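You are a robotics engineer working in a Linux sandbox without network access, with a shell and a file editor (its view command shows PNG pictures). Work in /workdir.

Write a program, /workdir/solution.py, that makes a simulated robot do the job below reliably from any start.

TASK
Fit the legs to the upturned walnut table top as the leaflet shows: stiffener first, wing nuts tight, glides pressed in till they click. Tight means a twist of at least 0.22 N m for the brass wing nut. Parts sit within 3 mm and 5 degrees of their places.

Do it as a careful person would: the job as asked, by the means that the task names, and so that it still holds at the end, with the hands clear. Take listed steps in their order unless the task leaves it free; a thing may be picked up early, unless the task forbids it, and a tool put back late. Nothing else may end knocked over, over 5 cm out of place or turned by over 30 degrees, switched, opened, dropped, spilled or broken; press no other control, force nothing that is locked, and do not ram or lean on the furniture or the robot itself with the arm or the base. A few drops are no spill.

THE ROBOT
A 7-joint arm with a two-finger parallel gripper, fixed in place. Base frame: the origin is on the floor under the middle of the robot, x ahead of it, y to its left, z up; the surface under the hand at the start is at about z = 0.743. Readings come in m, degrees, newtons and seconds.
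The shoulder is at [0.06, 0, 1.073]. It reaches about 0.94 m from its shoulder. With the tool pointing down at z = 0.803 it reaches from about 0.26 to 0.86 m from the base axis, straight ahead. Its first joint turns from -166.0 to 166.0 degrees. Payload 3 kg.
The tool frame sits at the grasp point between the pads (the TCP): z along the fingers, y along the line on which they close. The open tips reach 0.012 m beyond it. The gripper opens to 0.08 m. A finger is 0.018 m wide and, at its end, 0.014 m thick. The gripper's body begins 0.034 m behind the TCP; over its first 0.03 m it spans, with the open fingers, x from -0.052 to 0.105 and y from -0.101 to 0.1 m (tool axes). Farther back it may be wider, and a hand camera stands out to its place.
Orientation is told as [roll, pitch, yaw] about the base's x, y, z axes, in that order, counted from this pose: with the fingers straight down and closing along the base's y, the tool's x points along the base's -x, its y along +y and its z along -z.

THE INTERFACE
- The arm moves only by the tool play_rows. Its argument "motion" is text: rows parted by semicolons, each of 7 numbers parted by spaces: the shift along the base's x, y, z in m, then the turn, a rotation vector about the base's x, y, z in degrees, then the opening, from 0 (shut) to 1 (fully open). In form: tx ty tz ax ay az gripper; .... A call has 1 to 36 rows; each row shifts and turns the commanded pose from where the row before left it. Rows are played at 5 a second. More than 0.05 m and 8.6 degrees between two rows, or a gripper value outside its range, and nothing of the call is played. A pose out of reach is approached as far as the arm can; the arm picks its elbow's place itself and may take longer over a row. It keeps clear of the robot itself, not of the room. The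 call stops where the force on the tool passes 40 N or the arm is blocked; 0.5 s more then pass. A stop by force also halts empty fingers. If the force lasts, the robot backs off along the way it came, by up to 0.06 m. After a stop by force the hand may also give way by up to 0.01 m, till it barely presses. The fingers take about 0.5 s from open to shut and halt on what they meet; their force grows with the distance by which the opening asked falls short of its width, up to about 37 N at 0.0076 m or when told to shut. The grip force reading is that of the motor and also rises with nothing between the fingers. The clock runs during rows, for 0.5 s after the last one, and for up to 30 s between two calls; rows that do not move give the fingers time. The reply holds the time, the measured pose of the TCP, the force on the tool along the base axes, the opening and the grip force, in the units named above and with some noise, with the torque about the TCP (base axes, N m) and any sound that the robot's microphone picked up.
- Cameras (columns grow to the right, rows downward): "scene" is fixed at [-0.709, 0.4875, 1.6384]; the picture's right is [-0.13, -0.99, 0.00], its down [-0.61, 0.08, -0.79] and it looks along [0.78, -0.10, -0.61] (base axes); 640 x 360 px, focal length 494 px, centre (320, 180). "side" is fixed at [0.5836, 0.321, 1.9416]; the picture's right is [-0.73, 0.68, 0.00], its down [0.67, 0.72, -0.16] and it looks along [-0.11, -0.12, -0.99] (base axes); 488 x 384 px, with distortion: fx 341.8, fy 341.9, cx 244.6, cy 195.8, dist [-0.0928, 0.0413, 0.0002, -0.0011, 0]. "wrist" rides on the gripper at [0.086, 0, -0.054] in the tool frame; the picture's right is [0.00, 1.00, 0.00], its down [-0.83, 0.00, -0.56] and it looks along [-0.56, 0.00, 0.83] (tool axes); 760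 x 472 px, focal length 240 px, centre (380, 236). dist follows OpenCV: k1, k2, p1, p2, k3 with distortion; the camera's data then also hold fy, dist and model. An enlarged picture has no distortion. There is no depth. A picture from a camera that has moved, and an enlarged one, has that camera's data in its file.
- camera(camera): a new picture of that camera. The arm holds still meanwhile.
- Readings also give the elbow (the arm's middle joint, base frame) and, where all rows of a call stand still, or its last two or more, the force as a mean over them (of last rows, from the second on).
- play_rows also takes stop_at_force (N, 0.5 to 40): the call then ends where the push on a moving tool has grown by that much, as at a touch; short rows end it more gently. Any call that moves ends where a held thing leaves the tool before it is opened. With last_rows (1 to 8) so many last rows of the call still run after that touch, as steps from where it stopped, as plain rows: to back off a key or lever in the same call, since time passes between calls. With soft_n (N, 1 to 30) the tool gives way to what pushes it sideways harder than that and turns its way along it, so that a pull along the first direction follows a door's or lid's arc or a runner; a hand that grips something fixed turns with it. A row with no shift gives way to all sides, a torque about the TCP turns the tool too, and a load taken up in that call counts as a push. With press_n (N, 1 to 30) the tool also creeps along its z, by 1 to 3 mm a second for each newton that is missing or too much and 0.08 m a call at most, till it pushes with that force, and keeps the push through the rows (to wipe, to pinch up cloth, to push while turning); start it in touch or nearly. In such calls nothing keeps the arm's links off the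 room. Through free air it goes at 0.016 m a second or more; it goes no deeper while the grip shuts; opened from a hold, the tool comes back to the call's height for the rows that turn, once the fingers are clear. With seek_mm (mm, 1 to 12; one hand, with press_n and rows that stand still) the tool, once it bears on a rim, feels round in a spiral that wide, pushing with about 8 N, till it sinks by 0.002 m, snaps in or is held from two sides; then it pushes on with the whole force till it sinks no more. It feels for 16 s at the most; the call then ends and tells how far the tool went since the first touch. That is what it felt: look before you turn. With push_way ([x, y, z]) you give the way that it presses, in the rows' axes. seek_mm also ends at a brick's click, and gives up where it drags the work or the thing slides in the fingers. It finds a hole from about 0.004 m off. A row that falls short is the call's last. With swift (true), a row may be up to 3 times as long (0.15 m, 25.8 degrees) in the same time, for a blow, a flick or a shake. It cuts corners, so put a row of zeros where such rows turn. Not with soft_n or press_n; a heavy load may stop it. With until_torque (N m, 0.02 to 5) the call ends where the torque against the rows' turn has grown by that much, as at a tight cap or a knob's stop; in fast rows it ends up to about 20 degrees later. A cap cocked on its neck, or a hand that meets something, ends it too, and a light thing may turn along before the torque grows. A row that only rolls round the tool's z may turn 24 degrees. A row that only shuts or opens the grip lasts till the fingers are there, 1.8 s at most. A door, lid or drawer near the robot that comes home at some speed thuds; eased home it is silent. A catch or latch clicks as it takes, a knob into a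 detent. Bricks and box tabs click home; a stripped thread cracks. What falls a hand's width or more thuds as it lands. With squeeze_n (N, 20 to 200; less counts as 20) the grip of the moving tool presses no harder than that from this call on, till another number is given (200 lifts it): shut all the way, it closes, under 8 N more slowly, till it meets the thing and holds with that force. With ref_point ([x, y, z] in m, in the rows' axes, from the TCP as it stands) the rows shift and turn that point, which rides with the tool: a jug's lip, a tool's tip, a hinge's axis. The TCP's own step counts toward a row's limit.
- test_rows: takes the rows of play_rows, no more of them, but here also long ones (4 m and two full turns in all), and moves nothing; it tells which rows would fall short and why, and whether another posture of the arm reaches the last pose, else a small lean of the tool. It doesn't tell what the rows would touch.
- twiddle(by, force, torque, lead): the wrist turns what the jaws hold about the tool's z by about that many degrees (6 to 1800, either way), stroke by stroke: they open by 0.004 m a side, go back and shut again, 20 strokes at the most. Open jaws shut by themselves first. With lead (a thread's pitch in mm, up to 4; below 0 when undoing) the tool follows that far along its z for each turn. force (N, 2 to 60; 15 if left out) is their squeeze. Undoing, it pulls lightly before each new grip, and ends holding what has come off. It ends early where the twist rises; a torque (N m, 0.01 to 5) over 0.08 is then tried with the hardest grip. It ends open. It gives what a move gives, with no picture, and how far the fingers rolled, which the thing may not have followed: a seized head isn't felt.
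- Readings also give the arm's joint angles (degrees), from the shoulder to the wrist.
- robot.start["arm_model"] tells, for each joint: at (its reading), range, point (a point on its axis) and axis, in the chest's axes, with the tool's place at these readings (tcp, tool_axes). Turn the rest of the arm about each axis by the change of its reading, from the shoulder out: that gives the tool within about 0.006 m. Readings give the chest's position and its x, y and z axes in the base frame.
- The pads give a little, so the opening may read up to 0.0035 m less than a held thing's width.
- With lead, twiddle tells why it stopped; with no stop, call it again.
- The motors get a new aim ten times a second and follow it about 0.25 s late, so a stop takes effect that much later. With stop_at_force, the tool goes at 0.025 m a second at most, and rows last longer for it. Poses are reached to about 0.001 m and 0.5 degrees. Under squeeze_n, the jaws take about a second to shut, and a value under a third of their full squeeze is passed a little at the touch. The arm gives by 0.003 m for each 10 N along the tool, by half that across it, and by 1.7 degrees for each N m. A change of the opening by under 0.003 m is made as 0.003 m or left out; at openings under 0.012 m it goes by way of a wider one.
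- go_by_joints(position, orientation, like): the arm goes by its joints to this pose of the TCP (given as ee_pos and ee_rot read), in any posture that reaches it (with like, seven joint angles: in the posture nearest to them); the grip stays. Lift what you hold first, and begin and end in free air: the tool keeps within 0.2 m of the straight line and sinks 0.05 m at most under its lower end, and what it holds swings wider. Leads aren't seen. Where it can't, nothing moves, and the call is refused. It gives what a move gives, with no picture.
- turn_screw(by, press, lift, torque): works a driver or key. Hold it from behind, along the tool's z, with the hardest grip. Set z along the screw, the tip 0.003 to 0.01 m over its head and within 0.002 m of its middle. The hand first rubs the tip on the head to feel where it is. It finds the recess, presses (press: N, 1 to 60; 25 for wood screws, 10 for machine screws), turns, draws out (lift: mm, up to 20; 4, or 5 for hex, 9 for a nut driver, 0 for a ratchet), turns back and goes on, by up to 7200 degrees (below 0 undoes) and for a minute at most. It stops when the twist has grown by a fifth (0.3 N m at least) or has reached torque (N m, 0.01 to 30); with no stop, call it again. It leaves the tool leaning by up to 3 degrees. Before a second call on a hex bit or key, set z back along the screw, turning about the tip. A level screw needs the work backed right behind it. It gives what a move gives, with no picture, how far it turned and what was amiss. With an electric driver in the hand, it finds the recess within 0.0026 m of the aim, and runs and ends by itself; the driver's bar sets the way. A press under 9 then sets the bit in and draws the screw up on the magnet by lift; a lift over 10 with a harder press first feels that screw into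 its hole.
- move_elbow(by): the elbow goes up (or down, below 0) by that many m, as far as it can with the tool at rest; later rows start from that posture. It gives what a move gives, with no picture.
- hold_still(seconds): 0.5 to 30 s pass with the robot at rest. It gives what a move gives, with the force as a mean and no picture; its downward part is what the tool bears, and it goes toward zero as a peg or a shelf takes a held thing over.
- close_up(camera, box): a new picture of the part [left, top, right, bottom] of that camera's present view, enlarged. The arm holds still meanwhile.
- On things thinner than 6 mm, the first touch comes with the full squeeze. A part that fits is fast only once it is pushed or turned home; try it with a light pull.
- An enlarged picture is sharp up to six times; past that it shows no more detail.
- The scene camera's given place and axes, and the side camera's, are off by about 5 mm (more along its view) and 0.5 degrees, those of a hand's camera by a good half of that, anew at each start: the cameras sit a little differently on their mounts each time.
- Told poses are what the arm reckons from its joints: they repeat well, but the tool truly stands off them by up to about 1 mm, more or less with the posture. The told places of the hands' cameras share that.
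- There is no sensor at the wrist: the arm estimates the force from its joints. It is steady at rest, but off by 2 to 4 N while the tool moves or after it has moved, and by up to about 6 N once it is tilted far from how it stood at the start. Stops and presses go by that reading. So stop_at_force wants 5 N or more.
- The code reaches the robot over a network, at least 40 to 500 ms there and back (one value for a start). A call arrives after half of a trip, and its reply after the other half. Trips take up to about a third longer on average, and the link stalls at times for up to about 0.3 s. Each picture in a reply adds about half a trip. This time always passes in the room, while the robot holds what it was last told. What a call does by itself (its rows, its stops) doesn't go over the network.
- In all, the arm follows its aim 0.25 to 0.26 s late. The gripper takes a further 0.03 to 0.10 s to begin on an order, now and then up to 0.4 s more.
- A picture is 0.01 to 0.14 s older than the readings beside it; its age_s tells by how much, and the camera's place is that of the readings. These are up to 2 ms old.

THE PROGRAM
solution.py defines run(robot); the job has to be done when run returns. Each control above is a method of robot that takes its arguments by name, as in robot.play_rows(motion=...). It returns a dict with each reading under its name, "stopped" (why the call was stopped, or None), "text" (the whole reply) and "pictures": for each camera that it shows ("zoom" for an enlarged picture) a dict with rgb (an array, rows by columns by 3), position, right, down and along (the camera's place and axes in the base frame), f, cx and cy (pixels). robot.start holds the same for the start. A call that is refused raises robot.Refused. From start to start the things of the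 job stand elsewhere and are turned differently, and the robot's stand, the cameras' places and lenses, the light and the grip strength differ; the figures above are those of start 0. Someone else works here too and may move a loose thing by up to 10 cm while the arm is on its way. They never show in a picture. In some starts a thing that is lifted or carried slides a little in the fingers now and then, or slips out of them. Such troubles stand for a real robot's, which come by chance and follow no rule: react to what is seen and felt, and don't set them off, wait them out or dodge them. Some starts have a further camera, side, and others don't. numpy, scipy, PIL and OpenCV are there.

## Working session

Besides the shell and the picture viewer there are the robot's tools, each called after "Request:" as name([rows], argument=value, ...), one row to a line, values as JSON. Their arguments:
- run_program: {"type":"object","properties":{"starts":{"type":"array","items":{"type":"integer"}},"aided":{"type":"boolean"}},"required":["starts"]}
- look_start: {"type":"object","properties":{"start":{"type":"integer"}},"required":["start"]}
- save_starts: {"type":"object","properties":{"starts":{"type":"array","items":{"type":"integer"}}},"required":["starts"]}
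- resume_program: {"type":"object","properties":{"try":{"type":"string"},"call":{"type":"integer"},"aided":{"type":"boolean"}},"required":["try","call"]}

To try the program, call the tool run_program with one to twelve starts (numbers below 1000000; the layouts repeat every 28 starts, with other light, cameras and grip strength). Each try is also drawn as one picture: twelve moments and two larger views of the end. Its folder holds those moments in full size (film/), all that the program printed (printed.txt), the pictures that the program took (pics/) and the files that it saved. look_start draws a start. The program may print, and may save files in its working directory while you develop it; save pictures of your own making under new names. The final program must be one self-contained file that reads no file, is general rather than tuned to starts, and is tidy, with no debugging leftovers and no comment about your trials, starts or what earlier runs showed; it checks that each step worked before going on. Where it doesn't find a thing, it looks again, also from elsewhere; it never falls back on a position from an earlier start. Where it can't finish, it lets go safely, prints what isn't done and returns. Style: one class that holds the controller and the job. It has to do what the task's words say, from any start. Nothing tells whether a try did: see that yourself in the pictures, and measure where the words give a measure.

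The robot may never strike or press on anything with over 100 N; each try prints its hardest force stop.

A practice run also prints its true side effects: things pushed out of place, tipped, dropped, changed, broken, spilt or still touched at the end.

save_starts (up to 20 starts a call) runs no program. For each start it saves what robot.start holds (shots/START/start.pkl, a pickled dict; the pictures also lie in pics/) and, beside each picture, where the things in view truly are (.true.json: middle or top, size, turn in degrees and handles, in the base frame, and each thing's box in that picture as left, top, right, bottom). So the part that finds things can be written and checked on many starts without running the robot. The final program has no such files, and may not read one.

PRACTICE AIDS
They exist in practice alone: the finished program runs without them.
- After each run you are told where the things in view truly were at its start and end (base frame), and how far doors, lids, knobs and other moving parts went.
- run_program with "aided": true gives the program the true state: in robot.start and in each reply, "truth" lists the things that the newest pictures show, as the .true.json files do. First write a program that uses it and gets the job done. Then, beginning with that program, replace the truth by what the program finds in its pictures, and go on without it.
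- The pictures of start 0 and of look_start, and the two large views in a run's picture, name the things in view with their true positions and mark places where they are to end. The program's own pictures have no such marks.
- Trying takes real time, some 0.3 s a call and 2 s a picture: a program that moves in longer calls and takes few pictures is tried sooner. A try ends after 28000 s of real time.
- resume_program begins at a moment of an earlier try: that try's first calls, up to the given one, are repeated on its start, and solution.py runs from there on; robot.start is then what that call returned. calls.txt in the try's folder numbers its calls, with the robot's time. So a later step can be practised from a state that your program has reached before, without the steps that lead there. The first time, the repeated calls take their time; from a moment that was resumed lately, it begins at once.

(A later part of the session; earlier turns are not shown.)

```bash
cd /workdir; cat src/head.py src/geo.py src/parts.py
```

```text
from contextlib import suppress
from itertools import groupby, product
from types import SimpleNamespace as Record

import cv2
import numpy as np
from scipy.spatial import ConvexHull
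from scipy.spatial.transform import Rotation

# ---------------------------------------------------------------- poses

X, Y, Z = np.eye(3)
FINGERS_DOWN = np.diag([-1.0, 1.0, -1.0])


def unit(vector):
    return vector / (np.linalg.norm(vector, axis=-1, keepdims=True) + 1e-12)


def wrap(degrees, period=360.0):
    return (degrees + period / 2) % period - period / 2


def turn(axis, degrees):
    return Rotation.from_rotvec(np.asarray(axis) * degrees, degrees=True).as_matrix()


def turn_vector(rotation):
    return Rotation.from_matrix(rotation).as_rotvec(degrees=True)


def pose(position=(0, 0, 0), rotation=np.eye(3)):
    result = np.eye(4)
    result[:3, :3], result[:3, 3] = rotation, position
    return result


def level(position, yaw):
    return pose(position, turn(Z, yaw))


def inverse(place):
    return pose(-place[:3, :3].T @ place[:3, 3], place[:3, :3].T)


def apply(place, points):
    return np.asarray(points) @ place[:3, :3].T + place[:3, 3]


def shifted(place, shift):
    return pose(place[:3, 3] + shift, place[:3, :3])


def nudged(place, change):
    """The pose moved by change[:3] and turned by change[3:] (degrees) about its own origin."""
    return pose(place[:3, 3] + change[:3], turn(change[3:], 1.0) @ place[:3, :3])


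def change_between(start, end):
    return np.r_[end[:3, 3] - start[:3, 3], turn_vector(end[:3, :3] @ start[:3, :3].T)]


def heading(vector):
    return np.degrees(np.arctan2(vector[1], vector[0]))


def toward(degrees):
    return np.array([np.cos(np.radians(degrees)), np.sin(np.radians(degrees)), 0.0])


def angle_between(first, second):
    return np.degrees(np.arccos(np.clip(unit(first) @ unit(second), -1, 1)))


def aligning(source, target):
    """The least rotation that takes one direction into another."""
    return turn(unit(np.cross(source, target)), angle_between(source, target))


# ---------------------------------------------------------------- shapes
# A shape has edge samples (point, tangent, normals of the two faces that meet there),
# round walls (x, y, radius, low, high) whose outline depends on the eye, and convex
# solids (corners, planes and whether parts may lie on them) that hide what is behind them.

def shape(edges=(), walls=(), solids=()):
    return Record(edges=np.array(edges, float).reshape(-1, 4, 3), walls=list(walls), solids=list(solids))


def joined(*shapes):
    return shape(np.concatenate([part.edges for part in shapes]),
                 [wall for part in shapes for wall in part.walls],
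                 [solid for part in shapes for solid in part.solids])


def solid_of(corners, bears=False):
    return Record(corners=corners, planes=np.unique(ConvexHull(corners).equations.round(7), axis=0), bears=bears)


def box(low, high, bears=False):
    return solid_of(corners_of(low, high), bears)


def placed(place, solids):
    return [Record(corners=apply(place, solid.corners), planes=solid.planes @ inverse(place), bears=solid.bears)
            for solid in solids]


def skin_of(hulls, spacing):
    """Points all over the surfaces of convex bodies, each given by its corners."""
    points = []
    for corners in hulls:
        for first, second, third in corners[ConvexHull(corners).simplices]:
            longest = np.linalg.norm([second - first, third - second, first - third], axis=1).max()
            shares = np.linspace(0, 1, int(longest / spacing) + 2)
            out, across = (values.reshape(-1, 1) for values in np.meshgrid(shares, shares))
            points.append(first + out * (second - first + across * (third - second)))
    points = np.vstack([*hulls, *points])
    return points[np.unique((points / spacing).round(), axis=0, return_index=True)[1]]


def corners_of(low, high):
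    return np.array(list(product(*zip(low, high))), float)


def line(start, end, first_face, second_face, count):
    start, end = np.array(start, float), np.array(end, float)
    return shape([[start + (end - start) * share, unit(end - start), first_face, second_face]
                  for share in np.linspace(0, 1, count + 2)[1:-1]])


def ring(radius, height, first_face, second_face, at=(0, 0), count=32):
    """A circle round z; each face is given by its normal as (outward, upward)."""
    rays = [toward(angle) for angle in np.arange(count) * 360 / count]
    return shape([[ray * radius + (*at, height), np.cross(Z, ray), ray * first_face[0] + Z * first_face[1],
                   ray * second_face[0] + Z * second_face[1]] for ray in rays])


def hole(radius, height, at=(0, 0), facing=1, count=20):
    return ring(radius, height, (0, facing), (0, facing), at, count)


def drum(radius, low, high, at=(0, 0), bevel=0.0, count=32):
    """An upright cylinder with bevelled rims."""
    steps = [(radius - bevel, low, (0, -1), (1, -1)), (radius, low + bevel, (1, -1), (1, 0)),
             (radius, high - bevel, (1, 0), (1, 1)), (radius - bevel, high, (1, 1), (0, 1))]
    if not bevel:
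        steps = [(radius, low, (0, -1), (1, 0)), (radius, high, (1, 0), (0, 1))]
    rims = joined(*[ring(*step, at, count) for step in steps])
    return shape(rims.edges, [(*at, radius, low + bevel, high - bevel)], [solid_of(rims.edges[:, 0])])


def prism(outline, low, high, counts, rotation=np.eye(3)):
    """A convex outline (anticlockwise) drawn out along z; counts: samples on each side, then on each upright."""
    corners = np.column_stack([outline, np.zeros(len(outline))])
    sides = list(zip(corners, np.roll(corners, -1, axis=0)))
    faces = [unit(np.cross(end - start, Z)) for start, end in sides]
    lines = []
    for index, (start, end) in enumerate(sides):
        lines += [line(start + low * Z, end + low * Z, faces[index], -Z, counts[index]),
                  line(start + high * Z, end + high * Z, faces[index], Z, counts[index]),
                  line(start + low * Z, start + high * Z, faces[index], faces[index - 1], counts[-1])]
    solid = solid_of(np.vstack([corners + low * Z, corners + high * Z]) @ rotation.T)
    return shape(joined(*lines).edges @ rotation.T, solids=[solid])


def block(low, high, counts):
    outline = [(low[0], low[1]), (high[0], low[1]), (high[0], high[1]), (low[0], high[1])]
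    return prism(outline, low[2], high[2], [*counts[:2], *counts])


def slot(half_x, half_y, height, counts):
    corners = [(-half_x, -half_y, height), (half_x, -half_y, height), (half_x, half_y, height),
               (-half_x, half_y, height)]
    return joined(*[line(corners[i], corners[(i + 1) % 4], Z, Z, counts[i % 2]) for i in range(4)])


def samples_of(model, eye):
    """The edge samples together with the outlines of the round walls, as seen from the eye."""
    found = [model.edges]
    for x, y, radius, low, high in model.walls:
        offset = eye[:2] - (x, y)
        spread = np.degrees(np.arccos(min(1.0, radius / (np.linalg.norm(offset) + 1e-9))))
        for side in (-1, 1):
            outline = np.tile([toward(heading(offset) + side * spread) * radius + (x, y, 0), Z,
                               toward(heading(offset)), toward(heading(offset))], (5, 1, 1))
            outline[:, 0, 2] = np.linspace(low, high, 7)[1:-1]
            found.append(outline)
    return np.concatenate(found)


def hidden(points, eye, solids, skin=0.0002):
    """Which points have one of the solids between them and the eye."""
    rays = eye - points
    result = np.zeros(len(points), bool)
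    for solid in solids:
        outside = points @ solid.planes[:, :3].T + solid.planes[:, 3] + skin
        rate = rays @ solid.planes[:, :3].T
        crossing = -outside / np.where(np.abs(rate) < 1e-12, 1e-12, rate)
        enter = np.where(rate <= -1e-12, crossing, 0).max(axis=1)
        leave = np.where(rate > -1e-12, crossing, 1).min(axis=1)
        result |= np.minimum(leave, 1) > np.maximum(enter, 0)
    return result


# ---------------------------------------------------------------- the parts (m, each in its own axes)

STUDS = [np.array([x, y, 0.0]) for x in (-0.145, 0.145) for y in (-0.04, 0.04)]
BENCH, STUD_HEIGHT, TOP_HEIGHT, RIDGE_HEIGHT = 0.74, 0.020, 0.031, 0.026
PLATE, LEG_HEIGHT, LEG_SPAN = 0.004, 0.120, 0.126
BAR = [(-0.0062, 0), (0.0062, 0), (0.007, 0.0008), (0.007, 0.0132), (0.0062, 0.014), (-0.0062, 0.014),
       (-0.007, 0.0132), (-0.007, 0.0008)]
WING = [(0.006, 0.0018), (0.0135, 0.0042), (0.0194, 0.013), (0.0177, 0.0198), (0.0119, 0.0202), (0.0061, 0.0099)]


def top_shape():
    """The walnut top, counted from its upper face, with the groove, the studs and the rim of its mat."""
    pieces = [slot(0.1522, 0.0076, 0, (60, 6)), slot(0.2, 0.1448, 0, (40, 30))]
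    for stud in STUDS:
        shank = drum(0.0039, 0, STUD_HEIGHT - 0.001, stud[:2])
        pieces.append(shape(hole(0.003, STUD_HEIGHT, stud[:2]).edges, shank.walls, shank.solids))
    for side in (-1, 1):
        pieces += [shape(solids=[box((-0.21, side * 0.145, -TOP_HEIGHT), (0.21, side * 0.156, -0.028))]),
                   shape(solids=[box((side * 0.2, -0.156, -TOP_HEIGHT), (side * 0.211, 0.156, -0.028))])]
    return joined(*pieces, shape(solids=[box((-0.2, -0.145, -0.028), (0.2, 0.145, -0.001), bears=True)]))


def holder_shape():
    model = joined(block((-0.052, -0.12, 0), (0.052, 0.12, 0.018), (14, 30, 2)),
                   block((0.0235, -0.115, 0.018), (0.0325, 0.115, RIDGE_HEIGHT), (2, 24, 1)),
                   *[hole(0.004, 0.018, (-0.028, y)) for y in (-0.09, -0.03, 0.03, 0.09)])
    for solid in model.solids:
        solid.bears = True
    return model


def frame_shape():
    pieces = [block((-0.0238, -0.1278, 0), (0.0238, 0.1278, PLATE), (8, 30, 1))]
    pieces[0].solids[0].bears = True
    slant = [(0.0973, PLATE), (0.1187, PLATE), (LEG_SPAN + 0.0107, 0.108), (LEG_SPAN - 0.0107, 0.108)]
    for side in (-1, 1):
        middle = np.array([0, side * LEG_SPAN, 0])
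        pieces += [prism(slant, -0.0107, 0.0107, [3, 14, 3, 14, 3], turn(Z, 90 * side) @ turn(X, 90)),
                   block(middle + (-0.0107, -0.0107, 0.108), middle + (0.0107, 0.0107, LEG_HEIGHT), (8, 8, 2)),
                   hole(0.004, LEG_HEIGHT, middle[:2]), hole(0.005, PLATE, (0, side * 0.04))]
    return joined(*pieces)


SHAPES = {
    "top": top_shape(),
    "holder": holder_shape(),
    "leaflet": joined(prism([(-0.21, 0.006), (0.21, 0.006), (0.21, 0.303), (-0.21, 0.303)], -0.002, 0,
                            [30, 20, 30, 20, 1], turn(X, 60)), shape(solids=[box((-0.21, 0, 0), (0.21, 0.15, 0.005))])),
    "stiffener": prism(BAR, -0.1497, 0.1497, [8, 0] * 4 + [12], turn(unit(X + Y + Z), 120)),
    "frame": frame_shape(),
    "washer": joined(drum(0.012, 0, 0.002), hole(0.0043, 0.002), hole(0.0043, 0, facing=-1)),
    "nut": joined(drum(0.008, 0, 0.010), hole(0.0043, 0.010), hole(0.0043, 0, facing=-1),
                  *[prism(WING, -0.0018, 0.0018, [4] * 6 + [1], turn(Z, yaw) @ turn(X, 90)) for yaw in (0, 180)]),
    "glide": joined(drum(0.013, 0.010, 0.021, bevel=0.0012), drum(0.0037, 0, 0.0112, bevel=0.001, count=16)),
}
CORNERS = {kind: np.vstack([solid.corners for solid in model.solids]) for kind, model in SHAPES.items()}
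COUNTS = {"frame": 2, "stiffener": 1, "glide": 4, "nut": 4, "washer": 4}
SMALL = ("washer", "nut", "glide")

# The attitudes in which a part can lie on a flat surface, upright first, each with the turn after which it repeats.
RESTS = {
    "stiffener": [(np.eye(3), 180)],
    "frame": [(np.eye(3), 180)],
    "washer": [(np.eye(3), 1)],
    "nut": [(np.eye(3), 180), (turn(X, 180), 180), (turn(X, 121), 360),
            *((turn(Y, roll) @ turn(X, 90), 360) for roll in (-19, 0, 19))],
    "glide": [(np.eye(3), 1), (turn(X, 180), 1), (turn(X, 90), 360), (turn(X, 48), 360)],
}

# Further attitudes, of parts that have fallen over or onto the edge of something.
ASKEW = {
    "stiffener": [(turn(Y, pitch), 180) for pitch in (-12, -9, -6, -3, 3, 6, 9, 12)],
    "frame": [(turn(X, pitch) @ turn(Y, side * roll), 180) for pitch in range(-12, 13, 4) for side in (-1, 1)
              for roll in (0, 9, 18, 72, 80, 88, 96, 104, 112)[side < 0:]],
    "washer": [(turn(X, tilt), 360) for tilt in (9, 18, 28, 40, 54, 70)],
    "nut": [(turn(toward(way), 17) @ rotation, 360) for rotation, _ in RESTS["nut"][::2] for way in (0, 90, 180, 270)],
    "glide": [(turn(X, tilt), 360) for tilt in (15, 32, 68, 108, 126, 144, 162)],
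}
CENTRES = {"stiffener": 0.007 * Z, "frame": PLATE * Z, "washer": 0.001 * Z, "nut": 0.009 * Z, "glide": 0.014 * Z}


def seats_in_order():
    """The seats as the leaflet orders them, each with its pose on the top or on the frame that fills its host."""
    def seat(kind, position, host=None):
        return Record(kind=kind, place=pose(position), host=host, part=None, done=False)

    frames = [seat("frame", (x, 0, 0)) for x in (-0.145, 0.145)]
    return [seat("stiffener", (0, 0, -0.014)), *frames,
            *(seat("washer", stud + PLATE * Z) for stud in STUDS),
            *(seat("nut", stud + (PLATE + 0.002) * Z) for stud in STUDS),
            *(seat("glide", (0, y, LEG_HEIGHT - 0.010), frame) for frame in frames for y in (LEG_SPAN, -LEG_SPAN))]


def resting(kind, rotation, centre, height):
    """The pose of a part that lies on a surface of this height, its centre over this point."""
    return pose((*(centre - rotation @ CENTRES[kind])[:2], height - (CORNERS[kind] @ rotation[2]).min()), rotation)


def middle_of(thing):
    return apply(thing.place, CORNERS[thing.kind]).mean(axis=0)


def tilt_of(place):
    return angle_between(place[:3, 2], Z)


def finger_solids(width):
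    """Both fingers in the tool's axes, a little enlarged but for their gripping faces."""
    pad = corners_of((-0.0098, 0.0, -0.0085), (0.0098, 0.0155, 0.013))
    shank = np.vstack([corners_of((-0.0105, 0.006, -0.006), (0.0105, 0.017, -0.005)),
                       corners_of((-0.012, 0.012, -0.046), (0.012, 0.036, -0.030))])
    return [(piece + (0, width / 2, 0)) * (1, side, 1) for piece in (pad, shank) for side in (-1, 1)]


def hand_solids(width):
    """All of the hand that the wrist camera sees."""
    return [*map(solid_of, finger_solids(width)), box((-0.022, -0.102, -0.05), (0.022, 0.102, -0.034))]
```

```bash
cd /workdir; cat src/plan.py
```

```text
# ---------------------------------------------------------------- room for the hand
# A chart holds the height of the highest thing over each cell of the bench, once for each margin,
# and the poses of the hand that have not worked out.

TIP, OPEN = 0.0129, 0.08
SHOULDER = np.array([0.06, 0.0, 1.073])
UPPER_ARM, FOREARM, LONGEST, SHORTEST, MOST_TWIST = 0.3266, 0.3928, 0.713, 0.235, 156
CELL, CHART_CORNER, CHART_SIZE = 0.002, np.array([-0.5, -1.1]), (850, 1100)
CLOSE, NEAR, ROOMY = 0.002, 0.006, 0.016
LEANS = (0, *(side * lean for lean in (10, 20, 26, 34, 41, 45, 49) for side in (1, -1)))

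SKINS = {kind: skin_of([solid.corners for solid in model.solids], CELL) for kind, model in SHAPES.items()}
CAMERA_BOX = corners_of((-0.014,) * 3, (0.014,) * 3) @ turn(Y, -34).T + (0.092, 0, -0.062)
BODY_SKIN = skin_of([np.vstack([corners_of((-0.022, -0.102, -0.05), (0.022, 0.102, -0.034)),
                                corners_of((-0.032, -0.104, -0.16), (0.032, 0.104, -0.08))]),
                     corners_of((-0.053, -0.017, -0.08), (-0.02, 0.017, -0.035)),
                     np.vstack([CAMERA_BOX, corners_of((0.02, -0.014, -0.125), (0.03, 0.014, -0.095))]),
                     drum(0.046, -0.2, -0.103, count=12).solids[0].corners], 0.01)
FINGER_SKIN = skin_of([corners_of((-0.009, 0, -0.008), (0.009, 0.0145, TIP)), finger_solids(0.0)[3]], 0.004)
BOWL = np.array([turn(Z, yaw) @ turn(Y, pitch) @ X for yaw in range(0, 360, 20) for pitch in range(0, 91, 20)])


def cells_of(points):
    return tuple(np.clip(((points[:, :2] - CHART_CORNER) / CELL).astype(int), 0, np.array(CHART_SIZE) - 1).T)


def chart_of(clouds, floor, shunned):
    heights = np.full(CHART_SIZE, floor, np.float32)
    for points in clouds:
        np.maximum.at(heights, cells_of(points), points[:, 2].astype(np.float32))
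    sizes = {margin: 2 * round(margin / CELL) + 1 for margin in (CLOSE, NEAR, ROOMY)}
    return Record(heights={margin: cv2.dilate(heights, cv2.getStructuringElement(cv2.MORPH_ELLIPSE, (size, size)))
                           for margin, size in sizes.items()}, shunned=shunned)


def depth_in(chart, points, margin):
    """How far the points would have to rise to be clear."""
    return float((chart.heights[margin][cells_of(points)] - points[:, 2]).max())


def finger_skin(width):
    return np.vstack([(FINGER_SKIN + (0, width / 2, 0)) * (1, side, 1) for side in (-1, 1)])


def wrist_of(hand):
    """The two ends of the short link behind the hand."""
    front = hand[:3, 3] - 0.2104 * hand[:3, 2]
    back = SHOULDER - front
    return front, front + 0.088 * unit(back - (back @ hand[:3, 2]) * hand[:3, 2])


def forearm_of(hand):
    """The way from the wrist along the forearm, with the elbow at its highest; also the way to the shoulder."""
    line = SHOULDER - wrist_of(hand)[1]
    stretch, back = np.linalg.norm(line), unit(line)
    bend = np.degrees(np.arccos(min(1.0, (FOREARM ** 2 + stretch ** 2 - UPPER_ARM ** 2) / (2 * FOREARM * stretch))))
    return turn(unit(np.cross(back, Z)), bend + 12) @ back, back


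def arm_skin(hand):
    """The underside of the wrist and of the forearm, which bulges to its left, wherever the elbow may swing."""
    front, (steepest, back) = wrist_of(hand)[0], forearm_of(hand)
    forearms = Rotation.from_rotvec(np.outer((-35, 0, 35), back), degrees=True).apply(steepest)
    lefts = unit(np.cross(hand[:3, 2], forearms))
    wrists = front + 0.088 * np.cross(lefts, hand[:3, 2])
    centres = [wrists + aside * lefts + along * forearms
               for aside, along in ((0, 0), (0.04, 0), (0.08, 0), (0.065, 0.08), (0.03, 0.16), (0, 0.24))]
    return (np.vstack([front, *centres])[:, None] + 0.055 * BOWL).reshape(-1, 3)


def body_depth(chart, hand, margin):
    return depth_in(chart, np.vstack([apply(hand, BODY_SKIN), arm_skin(hand)]), margin) + margin / 2


def lifted_clear(chart, hand, skin):
    """The pose, raised as far as the hand and these points on it need to be well clear of everything."""
    return shifted(hand, Z * max(0.0, body_depth(chart, hand, ROOMY) + 0.006,
                                 depth_in(chart, apply(hand, skin), ROOMY) + 0.012))


def hand_at(position, yaw, tilt=(0, 0, 0)):
    return pose(position, turn(tilt, 1.0) @ turn(Z, yaw) @ FINGERS_DOWN)


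def stance_of(hand):
    """The hand's pose as position, tilt and yaw, the yaw counted the way that the last joint can turn."""
    tilt, middle = aligning(-Z, hand[:3, 2]), heading(hand[:3, 3] - SHOULDER) + 45
    yaw = heading(-(tilt.T @ hand[:3, 0]))
    return np.r_[hand[:3, 3], turn_vector(tilt), middle + wrap(yaw - middle)]


def clear_of_shoulder(hand):
    """The pose, moved outward if the arm can't fold up that far."""
    front = wrist_of(hand)[0] - SHOULDER
    lack = SHORTEST + 0.07 - np.linalg.norm(front[:2])
    return shifted(hand, max(0.0, lack) * unit(front * (1, 1, 0)))


def side_on(place):
    """A pose of the hand from which a bar lies right across the wrist camera's picture."""
    way = (place[:3, 3] - SHOULDER) * (1, 1, 0)
    spot = SHOULDER + unit(way) * np.clip(np.linalg.norm(way), 0.38, 0.72)
    return hand_at((*spot[:2], BENCH + 0.17), heading(way) + wrap(heading(place[:3, 1]) - heading(way), 180))


def way_between(start, end, step=0.04, angle=8.0):
    first, last = stance_of(start), stance_of(end)
    change = last - first
    count = max(np.linalg.norm(change[:3]) / step, (np.linalg.norm(change[3:6]) + abs(change[6])) / angle, 1)
    stances = np.linspace(first, last, int(np.ceil(count - 1e-6)) + 1)[1:]
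    return [hand_at(stance[:3], stance[6], stance[3:6]) for stance in stances]


def alike(first, second):
    """Whether two poses of the hand differ by little more than their height."""
    change = change_between(first, second)
    return np.linalg.norm(change[:2]) < 0.015 and np.linalg.norm(change[3:]) < 13


def strain_of(chart, hand):
    """How awkward a pose of the hand is; infinite where it is out of reach or has no room."""
    stretch, lean = np.linalg.norm(wrist_of(hand)[1] - SHOULDER), angle_between(hand[:3, 2], -Z)
    if not SHORTEST < stretch < LONGEST or lean > 56:
        return np.inf
    twist = abs(stance_of(hand)[6] - heading(hand[:3, 3] - SHOULDER) - 45)
    forearm, back = forearm_of(hand)
    flex = angle_between(back, -hand[:3, 2]) - angle_between(back, forearm)
    if twist > MOST_TWIST or flex < -22 or body_depth(chart, hand, NEAR) > 0:
        return np.inf
    return (200 * max(0.0, stretch - 0.695) + 30 * max(0.0, 0.28 - stretch) + (twist / 130) ** 4 + lean / 20
            + max(0.0, 19 - flex) / 15 + 1.5 * (body_depth(chart, hand, ROOMY) > 0)
            + 4 * sum(alike(hand, other) for other in chart.shunned))


# ---------------------------------------------------------------- grips

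def pinch(point, closing, width, wanted, needed, cost=0.0, gap=0.014, squared=None):
    """A way to take a part: the point and the closing direction in its axes, its width there, how far the pads should
    and must reach below that point, how much wider they open, and which of its axes they turn to lie between them."""
    return Record(point=np.array(point), closing=closing, width=width, wanted=wanted, needed=needed, cost=cost, gap=gap,
                  turn=np.eye(3) if squared is None else aligning(squared, closing))


def pinches_of(kind, place):
    up = place[2, :3]
    across = unit(np.cross(Z, up)) if abs(up[2]) < 0.997 else X
    if kind == "stiffener":
        return [pinch((x, 0, 0.007), Y, 0.014, 0.0008, -0.001, 60 * abs(x)) for x in np.linspace(-0.08, 0.08, 9)]
    if kind == "frame":
        return [pinch((0, side * 0.1237, 0.095), turn(X, -9.8 * side) @ Y, 0.022, 0.014, 0.012, gap=0.024)
                for side in (-1, 1)]
    if kind == "nut" and abs(up[2]) < 0.75:
        return [pinch((0, 0, 0.013), unit(X - up[0] * up), 0.038, 0.012, 0.004),
                pinch((0, 0, 0.0075), unit(Z - up[2] * up), 0.015, 0.005, 0.002, 2, squared=Z)]
    if kind == "nut":
        return [pinch((0, 0, 0.015), X, 0.039, 0.008, 0.002, 2),
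                *(pinch((0, 0, 0.005), toward(90 + yaw), 0.016, 0.0035, 0.0, abs(yaw) / 15) for yaw in range(-18, 19, 9))]
    closings = [turn(Z, yaw) @ across for yaw in range(0, 180, 15)]
    if kind == "washer":
        return [pinch(CENTRES[kind] + aside * np.cross(up, closing), closing, 0.024, 0.006, -0.0012, 200 * abs(aside))
                for closing in closings for aside in (0, -0.0055, 0.0055)]
    if abs(up[2]) < 0.97:
        return [pinch((0, 0, 0.018), across, 0.026, 0.005, 0.002)]
    return [pinch((0, 0, 0.0155), closing, 0.026, 0.004, 0.002) for closing in closings]


def grips_on(thing, chart, others):
    """All poses in which the hand can take a thing, given the charts with and without that thing."""
    found = []
    for way in pinches_of(thing.kind, thing.place):
        point, closing = apply(thing.place, way.point), thing.place[:3, :3] @ way.closing
        if abs(closing[2]) > 0.38:
            continue
        roll = aligning(closing * (1, 1, 0), closing)
        gripped = thing.place @ pose(way.point, way.turn) @ pose(-way.point)
        for side, lean in product((-90, 90), LEANS):
            rotation = roll @ turn(Z, heading(closing) + side) @ turn(Y, lean) @ FINGERS_DOWN
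            tips = (corners_of((-0.009, 0, TIP - 0.0038), (0.009, 0, TIP - 0.0038)) @ rotation[2]).min()
            reach = way.wanted + 0.003 * abs(np.sin(np.radians(lean)))
            hand = pose(point - rotation @ (0, 0, 0.0038) - roll[:, 2] * (reach + tips), rotation)
            for gap in (way.gap, 0.007):
                fingers = apply(hand, np.vstack([finger_skin(way.width + gap), finger_skin(way.width - 0.002)]))
                lift = max(0.0, depth_in(others, fingers, CLOSE) + 0.001)
                if reach - lift >= way.needed:
                    cost = (way.cost + strain_of(chart, shifted(hand, lift * Z)) + 1.5 * (gap < way.gap)
                            + 1.5 * (depth_in(others, fingers, NEAR) > lift) + 300 * lift
                            + (reach - lift < 0.003) * (thing.kind == "washer") * (6 + abs(lean) / 3))
                    found.append(Record(hand=shifted(hand, lift * Z), pinch=way, opening=way.width + gap,
                                        part=gripped, grounded=lift > 0.004, cost=cost))
                    break
    return sorted((grip for grip in found if np.isfinite(grip.cost)), key=lambda grip: grip.cost)


# For each kind: the turn after which its seat repeats, the height over the seat at which it enters, the least
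# and the most height at which it may be let go, and the height at which it then comes to rest.
ENTRIES = {
    "stiffener": Record(period=180, entry=0.014, least=0.004, most=0.012, rest=0.0),
    "frame": Record(period=180, entry=0.020, least=0.0003, most=0.002, rest=0.0),
    "washer": Record(period=15, entry=0.016, least=0.003, most=0.011, rest=0.0),
    "nut": Record(period=15, entry=0.014, least=0.0078, most=0.009, rest=0.0079),
    "glide": Record(period=15, entry=0.010, least=0.002, most=0.006, rest=0.0015),
}

# The tilts through which a part that lies wrong can be righted step by step.
RIGHTING = {"nut": (20, 32, 40, 115), "glide": (48, 90, 98, 104)}


def misfit(kind, place, seat):
    """How far a part stands off its seat at the most, sideways and upward."""
    yaw = heading(seat[:3, :3].T @ place[:3, 0])
    ideal = seat @ level((0, 0, 0), yaw if kind in SMALL else yaw - wrap(yaw, 180))
    offsets = apply(place, CORNERS[kind]) - apply(ideal, CORNERS[kind])
    return np.linalg.norm(offsets[:, :2], axis=1).max(), offsets[:, 2].max()


def poses_in(kind, seat):
    """How a part may lie that has gone into its seat, all the way or not."""
    if kind == "stiffener":
        return [seat, *(seat @ pose((side * 0.005, 0, 0.007), turn(Y, -side * 2.7)) for side in (-1, 1))]
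    return [seat @ level((0, 0, height), yaw) for height in np.arange(0, ENTRIES[kind].entry + 0.002, 0.002)
            for yaw in range(0, 180, 10 if kind == "nut" else 180)]


def drops_into(kind, seat):
    """The ways to let a held part go into its seat, as a function of how it is held."""
    way = ENTRIES[kind]
    drops = [Record(place=seat @ level((0, 0, 0), yaw), least=way.least, most=way.most, cost=0.0)
             for yaw in range(0, 360, way.period)]
    return lambda held: drops


def drops_onto(thing, top, others):
    """The ways to set a held part down on the top: as nearly upright as may be, or else as it lies now."""
    tilt, lying = tilt_of(thing.place), top[:3, :3].T @ thing.place[:3, :3]
    spots = [np.array([x, y, 0.0]) for x in (0, -0.065, 0.065) for y in (0.04, -0.04, 0.105, -0.105)]
    spots = [spot for spot in spots if depth_in(others, apply(top, spot + BOWL * (0.025, 0.025, 0)), ROOMY) < 0][:4]

    def drops(held):
        attitudes, closing = [(np.eye(3), 0.0)], heading(held[1, :3])
        attitudes += [(turn(X, side * less) @ turn(Z, -closing), less / 12)
                      for less in RIGHTING.get(thing.kind, ()) if less < tilt - 25 for side in (-1, 1)]
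        if tilt > 20 and thing.place[2, 3] < top[2, 3] - 0.005:
            attitudes.append((lying, 16.0))
        for rotation, cost in [*attitudes, (FINGERS_DOWN @ held[:3, :3], 40.0)]:
            if (rotation @ held[2, :3])[2] > -0.55:
                continue
            for spot, yaw in product(spots, range(0, 360, 30)):
                place = resting(thing.kind, turn(Z, yaw) @ rotation, spot, 0.0)
                skin = apply(place, SKINS[thing.kind][::7])
                if np.abs(np.abs(skin[:, 1]) - 0.078).max() < 0.064 and depth_in(others, apply(top, skin), NEAR) < 0.001:
                    yield Record(place=top @ place, least=0.0005, most=0.014, cost=cost + 10 * abs(spot).sum())
    return drops


def best_drop(chart, held, width, drops):
    """The least awkward of the drops, with the height at which the fingers have room to let go; or None."""
    fingers, best = finger_skin(width + 0.004), None
    for drop in drops:
        hand = drop.place @ inverse(held)
        if hand[2, 2] > -0.55:
            continue
        height = max(drop.least, depth_in(chart, apply(hand, fingers), CLOSE) + 0.0017)
        if height <= drop.most:
            strain = drop.cost + strain_of(chart, shifted(hand, height * Z)) + 150 * (height - drop.least)
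            if strain < (best.strain if best else np.inf):
                best = Record(**{**vars(drop), "height": height, "strain": strain})
    return best


def best_grip(thing, chart, others, drops, near, pull):
    """The least awkward grip with which a thing can be taken and brought to one of the drops; or None.
    Each degree by which it differs from the pose near counts against it with the weight pull."""
    grips = grips_on(thing, chart, others)
    for grip in grips:
        grip.cost += pull * (angle_between(grip.hand[:3, 2], near[:3, 2]) + abs(stance_of(grip.hand) - stance_of(near))[6])
    best = None
    for grip in sorted(grips, key=lambda grip: grip.cost):
        if best and grip.cost > best.cost - 0.3:
            break
        held = inverse(grip.hand) @ grip.part
        drop = best_drop(others, held, grip.pinch.width, drops(held))
        if drop and grip.cost + drop.strain < (best.cost if best else np.inf):
            grip.cost += drop.strain
            best = grip
    return best


def best_press(chart, point):
    """The least awkward pose in which the shut fingers touch a point from above."""
    hands = []
    for yaw, lean in product(range(0, 360, 20), LEANS[:7]):
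        rotation = turn(Z, yaw) @ turn(Y, lean) @ FINGERS_DOWN
        hands.append(pose(point - rotation @ (-0.007 * np.sign(lean), 0, TIP), rotation))
    return min(hands, key=lambda hand: strain_of(chart, hand))


# ---------------------------------------------------------------- strokes on a wing nut
# A lane is a run of yaws through which the hand, at some lean, can turn between the frame's legs.

def best_orbit(chart, nut):
    """Poses in which one finger of the open hand circles clockwise round a nut's hub, each with the bearing
    at which that finger then stands from the nut; the hand keeps its attitude. Empty if there is no room."""
    best, least = [], np.inf
    for yaw, lean, side in product(range(0, 360, 10), (0, -8, 8), (-1, 1)):
        rotation, bearings = turn(Z, yaw) @ turn(Y, lean) @ FINGERS_DOWN, range(345, 0, -30)
        middle = nut + 0.015 * Z - rotation @ (0, side * (OPEN / 2 + 0.0072), TIP - 0.005)
        hands = [pose(middle + turn(Z, yaw) @ (0.011 * ray + np.sign(ray) * (0.009, 0.0072, 0)), rotation)
                 for ray in map(toward, bearings)]
        strain = max(strain_of(chart, hand) for hand in hands[1::3])
        if strain < least and all(np.isfinite(strain_of(chart, hand))
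                                  and depth_in(chart, apply(hand, finger_skin(OPEN)), CLOSE) < 0 for hand in hands):
            best, least = [Record(hand=hand, bearing=yaw + bearing) for hand, bearing in zip(hands, bearings)], strain
    return best


def turning_hand(nut, yaw, lean):
    return pose(nut + (TIP + 0.004) * Z, turn(Z, yaw) @ turn(Y, lean) @ FINGERS_DOWN)


def lanes_at(chart, nut):
    lanes = []
    yaws = heading(nut - SHOULDER) + 45 + np.arange(-MOST_TWIST, MOST_TWIST + 1, 3)
    for lean in (0, -12, 12, -22, 22, -32, 32):
        for free, run in groupby(yaws, lambda yaw: np.isfinite(strain_of(chart, turning_hand(nut, yaw, lean)))):
            run = list(run)
            if free and len(run) > 4:
                lanes.append(Record(lean=lean, first=run[-1], last=run[1]))
    return lanes


def best_stroke(lanes, wings):
    """The lane and the yaw at which to shut the fingers, so as to turn wings at this yaw farthest clockwise.

    Shut within about 25 degrees of the wings' line, the pads take the hub and drive the wings once they lag
    by 28; up to 55 degrees they wedge the wings on; beyond that they take them by their tips."""
    best = None
    for lane in lanes:
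        for yaw in np.arange(lane.last, lane.first + 1, 3):
            lag = (wings - yaw + 15) % 180 - 15
            gain = yaw - lane.last + (lag - 28) * (lag < 55)
            merit = (min(gain, 50) - 15 * (lag > 26) - 6 * max(0, lag - 64) - 12 * max(0, 15 - gain)
                     - abs(lane.lean) / 2)
            if not best or merit > best[0]:
                best = merit, lane, yaw
    return best[1:]
```

```bash
cd /workdir; sed -n 1,400p src/job.py
```

```text
# ---------------------------------------------------------------- the controller and the job

MOUNT = pose((0.0861, 0, -0.0543), turn(Y, -34.216) @ turn(Z, 90))
PLAIN_LENS = Record(f=240.0, centre=np.array([380.0, 236.0]))
TOUCH, NUDGE, PRESSES, TWIST, STROKE_OPENING = 8, 12, (26, 34), 0.42, 0.052

# Where the hand stands to look over the bench: x and y in the bench's axes, and its yaw off their y.
STATIONS = [(0.0, -0.16, 0), (0.36, -0.16, 0), (-0.36, -0.16, 0)]
MORE_STATIONS = [(-0.2, -0.06, 40), (-0.45, -0.03, -40), (-0.2, -0.18, -70), (0.2, -0.18, 70), (0.45, -0.03, 40),
                 (0.2, -0.06, -40), (0.0, -0.03, 130)]

# What is enlarged to line a part up with its seat.
LANDMARKS = {**{kind: [CORNERS[kind]] for kind in SMALL},
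             "stiffener": [corners_of((side * 0.06, -0.045, 0), (side * 0.155, 0.045, 0.02)) for side in (-1, 1)],
             "frame": [CORNERS["frame"], *(corners_of((-0.025, side * 0.02, 0), (0.025, side * 0.06, 0.02))
                                           for side in (-1, 1))]}

# How a part may have slid (m), swung and sagged (degrees) between the fingers.
SLIPS = {**{kind: ((0,), range(-45, 46, 3), (0,)) for kind in SMALL}, "stiffener": ((0,), range(-20, 21), (0,)),
         "frame": ((0, 0.014, 0.028), range(-10, 11, 2), range(-8, 9, 2))}


class Setback(Exception):
    """A step did not work out and has to be tried again."""


class TableFitter:
    def __init__(self, robot):
        self.robot, self.reading = robot, robot.start
        self.aim, self.opening, self.mount = self.hand, self.width, MOUNT
        self.things, self.seats, self.shunned, self.upset = [], seats_in_order(), [], set()
        self.walnut, self.plane, self.outline = None, None, np.zeros((0, 2))
        self.cargo, self.held, self.held_width = None, None, 0.0

    # ------------------------------------------------------------ what is known

    @property
    def hand(self):
        attitude = Rotation.from_euler("xyz", self.reading["ee_rot"], degrees=True).as_matrix()
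        return pose(self.reading["ee_pos"], attitude @ FINGERS_DOWN)

    @property
    def width(self):
        return self.reading["gripper_width"]

    @property
    def top(self):
        return self.things[0].place

    @property
    def bench(self):
        return self.top[2, 3] - TOP_HEIGHT

    def all_of(self, *kinds):
        return [thing for thing in self.things if thing.kind in kinds]

    def loose(self, *kinds):
        taken = [self.cargo, *(seat.part for seat in self.seats)]
        return [thing for thing in self.all_of(*kinds) if not any(thing is other for other in taken)]

    def missing(self, *kinds):
        return sum(COUNTS.get(kind, 1) - len(self.all_of(kind)) for kind in kinds)

    def note(self, kind, place):
        self.things.append(Record(kind=kind, place=place, handled=False))

    def forget(self, thing):
        """Give up a thing's pose; from now on things of its kind may lie anyhow."""
        self.things = [other for other in self.things if other is not thing]
        self.upset.add(thing.kind)

    def shift_top(self, place):
        """Take note that the top has moved to this place, with all that lies on it."""
        former = inverse(self.top)
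        for thing in self.things:
            if thing is not self.cargo and np.all(np.abs(apply(former, middle_of(thing))[:2]) < (0.2, 0.145)):
                thing.place = place @ former @ thing.place

    def host_of(self, seat):
        return seat.host.part if seat.host else self.things[0]

    def place_of(self, seat):
        return self.host_of(seat).place @ seat.place

    def lies_in(self, thing, seat):
        sideways, upward = misfit(thing.kind, thing.place, self.place_of(seat))
        return sideways < 0.006 and -0.003 < upward < ENTRIES[seat.kind].rest + 0.0025

    def chart(self, without=None, ends=True, more=()):
        """The heights of all that stands on the bench; past the bench's ends there may be walls."""
        standing = [thing for thing in (*self.things, *more) if thing is not self.cargo and thing is not without]
        clouds = [apply(thing.place, SKINS[thing.kind]) for thing in standing]
        if ends and len(self.outline):
            clouds.append(apply(self.plane, [(x, y, 0.6) for y in np.arange(-0.3, 0.45, CELL) for x in
                                             (self.outline[:, 0].min() - 0.045, self.outline[:, 0].max() + 0.045)]))
        return chart_of(clouds, self.bench, self.shunned)

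    # ------------------------------------------------------------ moving

    def rows_through(self, way):
        rows, aim = [], self.aim
        for target in way:
            change = change_between(aim, target)
            change = np.r_[change[:3].round(4), change[3:].round(1)]
            aim = nudged(aim, change)
            rows.append(" ".join(f"{value:.4f}" for value in (*change, min(1.0, self.opening / OPEN))))
        return "; ".join(rows), aim

    def play(self, way, **options):
        """Take the hand through these poses; tells why it was stopped, if it was."""
        for first in range(0, len(way), 36):
            motion, self.aim = self.rows_through(way[first:first + 36])
            self.reading = self.robot.play_rows(motion=motion, **options)
            stopped = self.reading["stopped"]
            if stopped:
                self.aim = self.hand
            if self.cargo:
                self.cargo.place = self.hand @ self.held
                if self.width < 0.001 or "left the tool" in (stopped or ""):
                    self.forget(self.cargo)
                    self.cargo = None
                    raise Setback("the part has slipped out of the fingers")
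            if stopped:
                return stopped
        return None

    def move(self, target, step=0.02, **options):
        return self.play(way_between(self.aim, target, step) + [target], **options)

    def rise(self, height, step=0.01):
        return self.move(shifted(self.aim, height * Z), step)

    def lower(self, target, step=0.002):
        """Go down to the target gently, ending at a touch; tells how far above it the hand has stayed."""
        self.move(target, step, stop_at_force=TOUCH)
        return self.hand[2, 3] - target[2, 3]

    def grip(self, opening):
        self.opening = opening
        self.play([self.aim] * 2)

    def resync(self):
        """In free air, take a lasting gap between the commanded and the measured pose into account."""
        gap = change_between(self.aim, self.hand)
        gap[:3] *= np.abs(gap[:3]) > 0.00055
        gap[3:] *= np.abs(gap[3:]) > 0.4
        self.aim = nudged(self.aim, gap)
        return gap.any()

    def settle(self, target):
        """Come down on a pose in free air, more exactly than a plain move does."""
        for _ in range(4):
            self.play(way_between(self.aim, shifted(target, 0.004 * Z), 0.01) + [target] * 3)
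            if not self.resync():
                break

    def travel(self, target, onward=None):
        """Go up, across over everything on the bench, and down to the target, if the arm reaches it and onward."""
        chart = self.chart(ends=False)
        skin = finger_skin(max(self.width, self.opening))
        if self.cargo:
            skin = np.vstack([skin, apply(self.held, SKINS[self.cargo.kind][::5])])
        height = max(lifted_clear(chart, hand, skin)[2, 3]
                     for hand in [self.aim, *map(clear_of_shoulder, way_between(self.aim, target, 0.012, 4.0)), target])
        up, over = (shifted(hand, (height - hand[2, 3]) * Z) for hand in (self.aim, target))
        across = [clear_of_shoulder(hand) for hand in way_between(up, over, 0.03)[:-1]]
        way = [up, up, *across, over, over, over, target, target, target]
        self.check_reach([up, *across[2::3], over, target] + [onward] * (onward is not None))
        stopped = self.play([hand for start, end in zip([self.aim, *way], way) for hand in way_between(start, end, 0.035)])
        if stopped or np.linalg.norm(self.hand[:3, 3] - target[:3, 3]) > 0.008:
            self.shunned.append(target)
            raise Setback(stopped or "the arm has fallen short")
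        self.resync()

    def stand_at(self, hand):
        """Open the fingers and go to look from this pose, or from as much higher as there is room."""
        self.opening = OPEN
        self.travel(lifted_clear(self.chart(), clear_of_shoulder(hand), finger_skin(OPEN)))

    def station(self, x, y, yaw):
        return hand_at(apply(self.plane, (x, y, 0.29)), heading(self.plane[:3, 1]) + yaw)

    def unwind(self):
        """Bring the elbow back over the arm if it has drifted sideways; with the upper arm upright that is a short way."""
        if abs(self.reading["joint angles"][2]) > 28:
            way = heading(self.top[:3, 3] - SHOULDER)
            self.stand_at(hand_at(SHOULDER + 0.56 * toward(way), way))
            with suppress(self.robot.Refused):
                self.reading = self.robot.go_by_joints(position=self.reading["ee_pos"], orientation=self.reading["ee_rot"],
                                                       like=[way, 0, 0, 116, 0, 62, 0])
                self.aim = self.hand

    def check_reach(self, way):
        if "fall short" in self.robot.test_rows(motion=self.rows_through(way)[0])["text"]:
            self.shunned.append(way[-1])
            raise Setback("the arm doesn't reach there")

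    # ------------------------------------------------------------ looking

    def wrist_view(self, picture):
        view = view_of(picture)
        view.hand, view.camera = self.hand, self.hand @ self.mount
        view.blinds = placed(inverse(self.mount), hand_solids(self.width))
        return view

    def look(self, points=None):
        """A picture from the wrist camera, enlarged round these points if there are any."""
        if points is None:
            return self.wrist_view(self.robot.camera(camera="wrist")["pictures"]["wrist"])
        size = 2 * PLAIN_LENS.centre
        spots = np.clip(pixels_of(PLAIN_LENS, apply(inverse(self.hand @ self.mount), points)), 0, size)
        half = np.clip((np.ptp(spots, axis=0) / size).max() * 0.6 + 0.015, 1 / 12, 0.5) * size
        middle = np.clip((spots.min(axis=0) + spots.max(axis=0)) / 2, half, size - half)
        frame = np.r_[middle - half, middle + half].round().astype(int).tolist()
        return self.wrist_view(self.robot.close_up(camera="wrist", box=frame)["pictures"]["zoom"])

    def masked(self, view, without=None):
        """The view together with all the known things that may hide something in it."""
        solids = [solid for thing in self.things if thing is not without
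                  for solid in placed(inverse(view.camera) @ thing.place, SHAPES[thing.kind].solids)]
        return Record(**{**vars(view), "blinds": view.blinds + solids})

    def best_of(self, view, fits):
        """Of several fits, the one that agrees best with the view's edges and colours; None if none does well."""
        for fit in fits:
            fit.merit = fit.support * (fit.support > 0.5)
            if fit.kind in COUNTS:
                match = colour_match(view, fit.kind, fit.place, self.walnut)
                sound = match.shown > 0.12 and fit.support > 0.58 and match.overlap + 2 * fit.support > 1.65
                fit.merit = sound * (fit.support + match.overlap / 2)
        return max((fit for fit in fits if fit.merit), key=lambda fit: fit.merit, default=None)

    def locate(self, kind, views, groups, reach, step):
        """The pose of the top, the holder or the leaflet near a guess from one of the groups, or None."""
        fit = self.best_of(views[0], [fit for guesses in groups for fit in
                                      fits_of(views, kind, guesses, reach, step, (step, step, 0.001, 0, 0, 4), 2)])
        return fit and fit.place

    def resting_guesses(self, kind, attitudes, view, blob):
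        """The ways in which a part may lie on the surfaces that the line of sight to a blob meets."""
        eye, spot = view.camera[:3, 3], blob[:3, 3]
        beds = {round(self.bench + height, 4) for height in (0, RIDGE_HEIGHT * (kind == "washer"))}
        for thing in self.all_of("top", "holder", "frame") if kind in SMALL else self.all_of("top"):
            beds |= {round(solid.corners[:, 2].max() + 0.001 * (thing.kind == "top"), 4)
                     for solid in placed(thing.place, SHAPES[thing.kind].solids)
                     if solid.bears and hidden(eye + 1.3 * (spot - eye)[None], eye, [solid], -0.008)[0]}
        guesses = []
        for bed, (rotation, period) in product(beds, attitudes):
            height = apply(resting(kind, rotation, spot, bed), CENTRES[kind])[2]
            centre = eye + (spot - eye) * (height - eye[2]) / (spot[2] - eye[2])
            yaws = range(0, period, 12) if kind in SMALL else heading(blob[:3, 0]) + np.arange(-4.5, 5, 1.5)
            lengthwise = blob[:3, int(kind == "frame")]
            guesses += [resting(kind, turn(Z, yaw) @ rotation, centre + shift * lengthwise, bed)
                        for yaw in yaws for shift in ((0,) if kind in SMALL else (-0.05, 0, 0.05))]
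        return guesses

    def identify(self, kinds, blob, hints=(), without=None):
        """Enlarge a spot and find which of these kinds of part lies there, and how; None if none does."""
        small = kinds[0] in SMALL
        around = blob[:3, 3] + corners_of((-0.024,) * 3, (0.024,) * 3) if small else apply(blob, CORNERS[kinds[0]])
        view = self.masked(self.look(around), without)
        reach, step, slack = (0.012, 0.001, (0.0007, 1.5, 1.5, 6)) if small else (0.028, 0.002, (0.0003, 0.2, 0.2, 3))
        fits = [fit for kind in kinds for fit in fits_of([view], kind, self.resting_guesses(kind, RESTS[kind], view, blob),
                                                         reach, step, (step, step, *slack), 6)]
        if hints:
            fits += fits_of([view], kinds[0], hints, 0.004, 0.0007, (step, step, *slack), 3)
        for kind in self.upset.intersection(kinds):
            if max((fit.support for fit in fits), default=0) < 0.8:
                fits += fits_of([view], kind, self.resting_guesses(kind, ASKEW[kind], view, blob), reach, step,
                                (step, step, step, 4, 4, 6), 8)
        others = [middle_of(thing) for thing in self.all_of(*kinds) if thing is not without]
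        return self.best_of(view, [fit for fit in fits if all(np.linalg.norm(middle_of(fit) - other) > 0.012
                                                              for other in others)])

    def refind(self, thing, seat=None):
        """Measure anew how a thing lies, maybe in a seat at this pose; forgets it if it is no longer there."""
        blob = pose(middle_of(thing), thing.place[:3, :3]) if thing.kind in SMALL else shifted(thing.place, 0.005 * Z)
        fit = self.identify([thing.kind], blob, [thing.place, *(() if seat is None else poses_in(thing.kind, seat))], thing)
        if fit:
            thing.place = fit.place
        else:
            self.forget(thing)
        return bool(fit)

    def scan(self, view):
        """Check the loose parts nearby against a picture, and look in it for those that are missing."""
        for thing in self.loose(*COUNTS):
            match = colour_match(self.masked(view, thing), thing.kind, thing.place, self.walnut)
            nearby = np.linalg.norm(middle_of(thing) - view.camera[:3, 3]) < 0.42
            if nearby and match.shown > 0.6 and match.overlap < 0.45:
                self.refind(thing)
        if self.missing("leaflet"):
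            self.find_leaflet([view])
        for kinds in (["frame"], ["stiffener"], ["nut"], ["washer", "glide"]):
            for sought in filter(self.missing, kinds):
                for blob in blobs_of(sought, self.masked(view), self.plane, self.outline, self.walnut,
                                     self.missing(*kinds) + 1):
                    fit = self.missing(sought) and self.identify(kinds, blob)
                    if fit and self.missing(fit.kind):
                        self.note(fit.kind, fit.place)
        self.find_holder()

    def find_leaflet(self, views):
        views = [self.masked(view) for view in views]
        groups = [[self.top @ level((x, 0.24, -TOP_HEIGHT), yaw) for yaw in range(-30, 31, 2)]
                  for x in (-0.2, -0.1, 0, 0.1, 0.2)]
        place = self.locate("leaflet", views, groups, 0.07, 0.005)
        if place is not None and colour_match(views[0], "leaflet", place, self.walnut).overlap > 0.5:
            self.note("leaflet", place)

    def find_holder(self):
        """The holder has the bench's colour, so it is sought under the washers that lie on its ridge."""
        washers = np.array([thing.place[:3, 3] for thing in self.loose("washer")
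                            if abs(thing.place[2, 3] - self.bench - RIDGE_HEIGHT) < 0.003]).reshape(-1, 3)
        for holder in self.all_of("holder"):
            if np.any(np.abs(apply(inverse(holder.place), washers)[:, :2] - (0.028, 0)) > (0.012, 0.125)):
                self.forget(holder)
        if not self.missing("holder") or not len(washers):
            return
        middle = washers.mean(axis=0)
        yaws = range(0, 360, 3)
        if len(washers) > 1:
            yaws = heading(washers[-1] - washers[0]) + np.array([-91, -90, -89, 89, 90, 91])
        guesses = [level((*middle[:2], self.bench), yaw) @ pose((-0.028, y, 0))
                   for yaw in yaws for y in np.arange(-0.09, 0.1, 0.03)]
        view = self.look(np.vstack([apply(guess, CORNERS["holder"]) for guess in guesses]))
        place = self.locate("holder", [self.masked(view)], [guesses], 0.006, 0.0015)
        if place is not None:
            self.note("holder", place)

    def survey(self, *kinds):
        """Look over the bench from one station after another till nothing of these kinds is missing."""
        stations = sorted(STATIONS, key=lambda spot: np.linalg.norm((self.station(*spot) - self.aim)[:3, 3]))
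        for x, y, yaw in stations + MORE_STATIONS:
            if not self.missing(*kinds):
                break
            try:
                self.stand_at(self.station(x, y, yaw))
            except Setback:
                continue
            view = self.look()
            if not yaw:
                corners = np.vstack([self.outline, bench_outline(self.masked(view), self.plane, self.walnut)])
                self.outline = corners[ConvexHull(corners).vertices] if len(corners) > 2 else corners
            self.scan(view)

    def find_top(self, guesses):
        """Look down on each guess in turn, and then all round, till the top is in view."""
        around = [pose(SHOULDER + 0.55 * toward(yaw)) for yaw in (0, 45, 90, -45, -90)]
        self.rise(max(0.0, BENCH + 0.36 - self.aim[2, 3]), 0.025)
        for guess in guesses + around:
            way = (guess[:3, 3] - SHOULDER) * (1, 1, 0)
            spot = SHOULDER + unit(way) * np.clip(np.linalg.norm(way) - 0.1, 0.38, 0.6)
            self.move(hand_at((*spot[:2], BENCH + 0.36), heading(way)), 0.035)
            self.play([self.aim])
            view = self.look()
            rough = top_guesses([view])[0]
            place = self.locate("top", [view], [[rough @ level((0, 0, 0), yaw) for yaw in range(-15, 16, 2)]], 0.06, 0.004)
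            if place is not None:
                colours, shown = floor_plan(view, place, (0.19, 0.13), 0.004)
                self.walnut = np.median(colours[shown], axis=0)
                return place @ level((0, 0, 0), 180 * (place[:3, 1] @ way < 0)), view
        raise Setback("the table top is nowhere to be seen")

    def check_top(self):
        """Look whether the top is still where it was."""
        self.stand_at(self.station(*STATIONS[0]))
        view = self.masked(self.look(), self.things[0])
        near = fit_pose([view], "top", self.top, (0.001, 0.001, 0, 0, 0, 0.3), (3, 2, 2))
        far = fits_of([view], "top", [self.top @ level((0, 0, 0), yaw) for yaw in range(-30, 31, 2)], 0.1, 0.004,
                      (0.004, 0.004, 0, 0, 0, 2), 2)
        near.support += 0.05
        fit = self.best_of(view, [near, *far])
        if fit and np.abs(apply(fit.place, STUDS) - apply(self.top, STUDS)).max() > 0.002:
            self.shift_top(fit.place)

    def inspect(self, seat):
        """Look whether a part that is missing lies in this seat."""
        place = self.place_of(seat)
        self.stand_at(best_press(self.chart(), place[:3, 3] + 0.08 * Z) if seat.kind in SMALL else side_on(place))
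        self.note(seat.kind, place)
        self.refind(self.things[-1], place)

    def feel_top(self):
        """Touch the top with the fingertips to learn its height."""
        spot = apply(self.top, (0, -0.06, TIP + 0.012))
        self.opening = 0.02
        self.travel(hand_at(spot, heading(spot - SHOULDER)))
        if self.lower(shifted(self.aim, -0.03 * Z), 0.001) < 0.003:
            raise Setback("the fingers haven't met the table top")
        self.top[2, 3] = self.hand[2, 3] - TIP
        self.opening = OPEN

    def calibrate(self):
        """Find how the wrist camera sits on the hand, and the top exactly, from views all round the studs."""
        views = []
        for x, yaws in ((-0.145, (-60, 30, 120)), (0.145, (120, 30, -60))):
            spot = apply(self.top, (x, 0, 0))
            for yaw in yaws:
                self.travel(hand_at(spot + (0.125 if yaw == 30 else 0.155) * Z, heading(spot - SHOULDER) + yaw))
```

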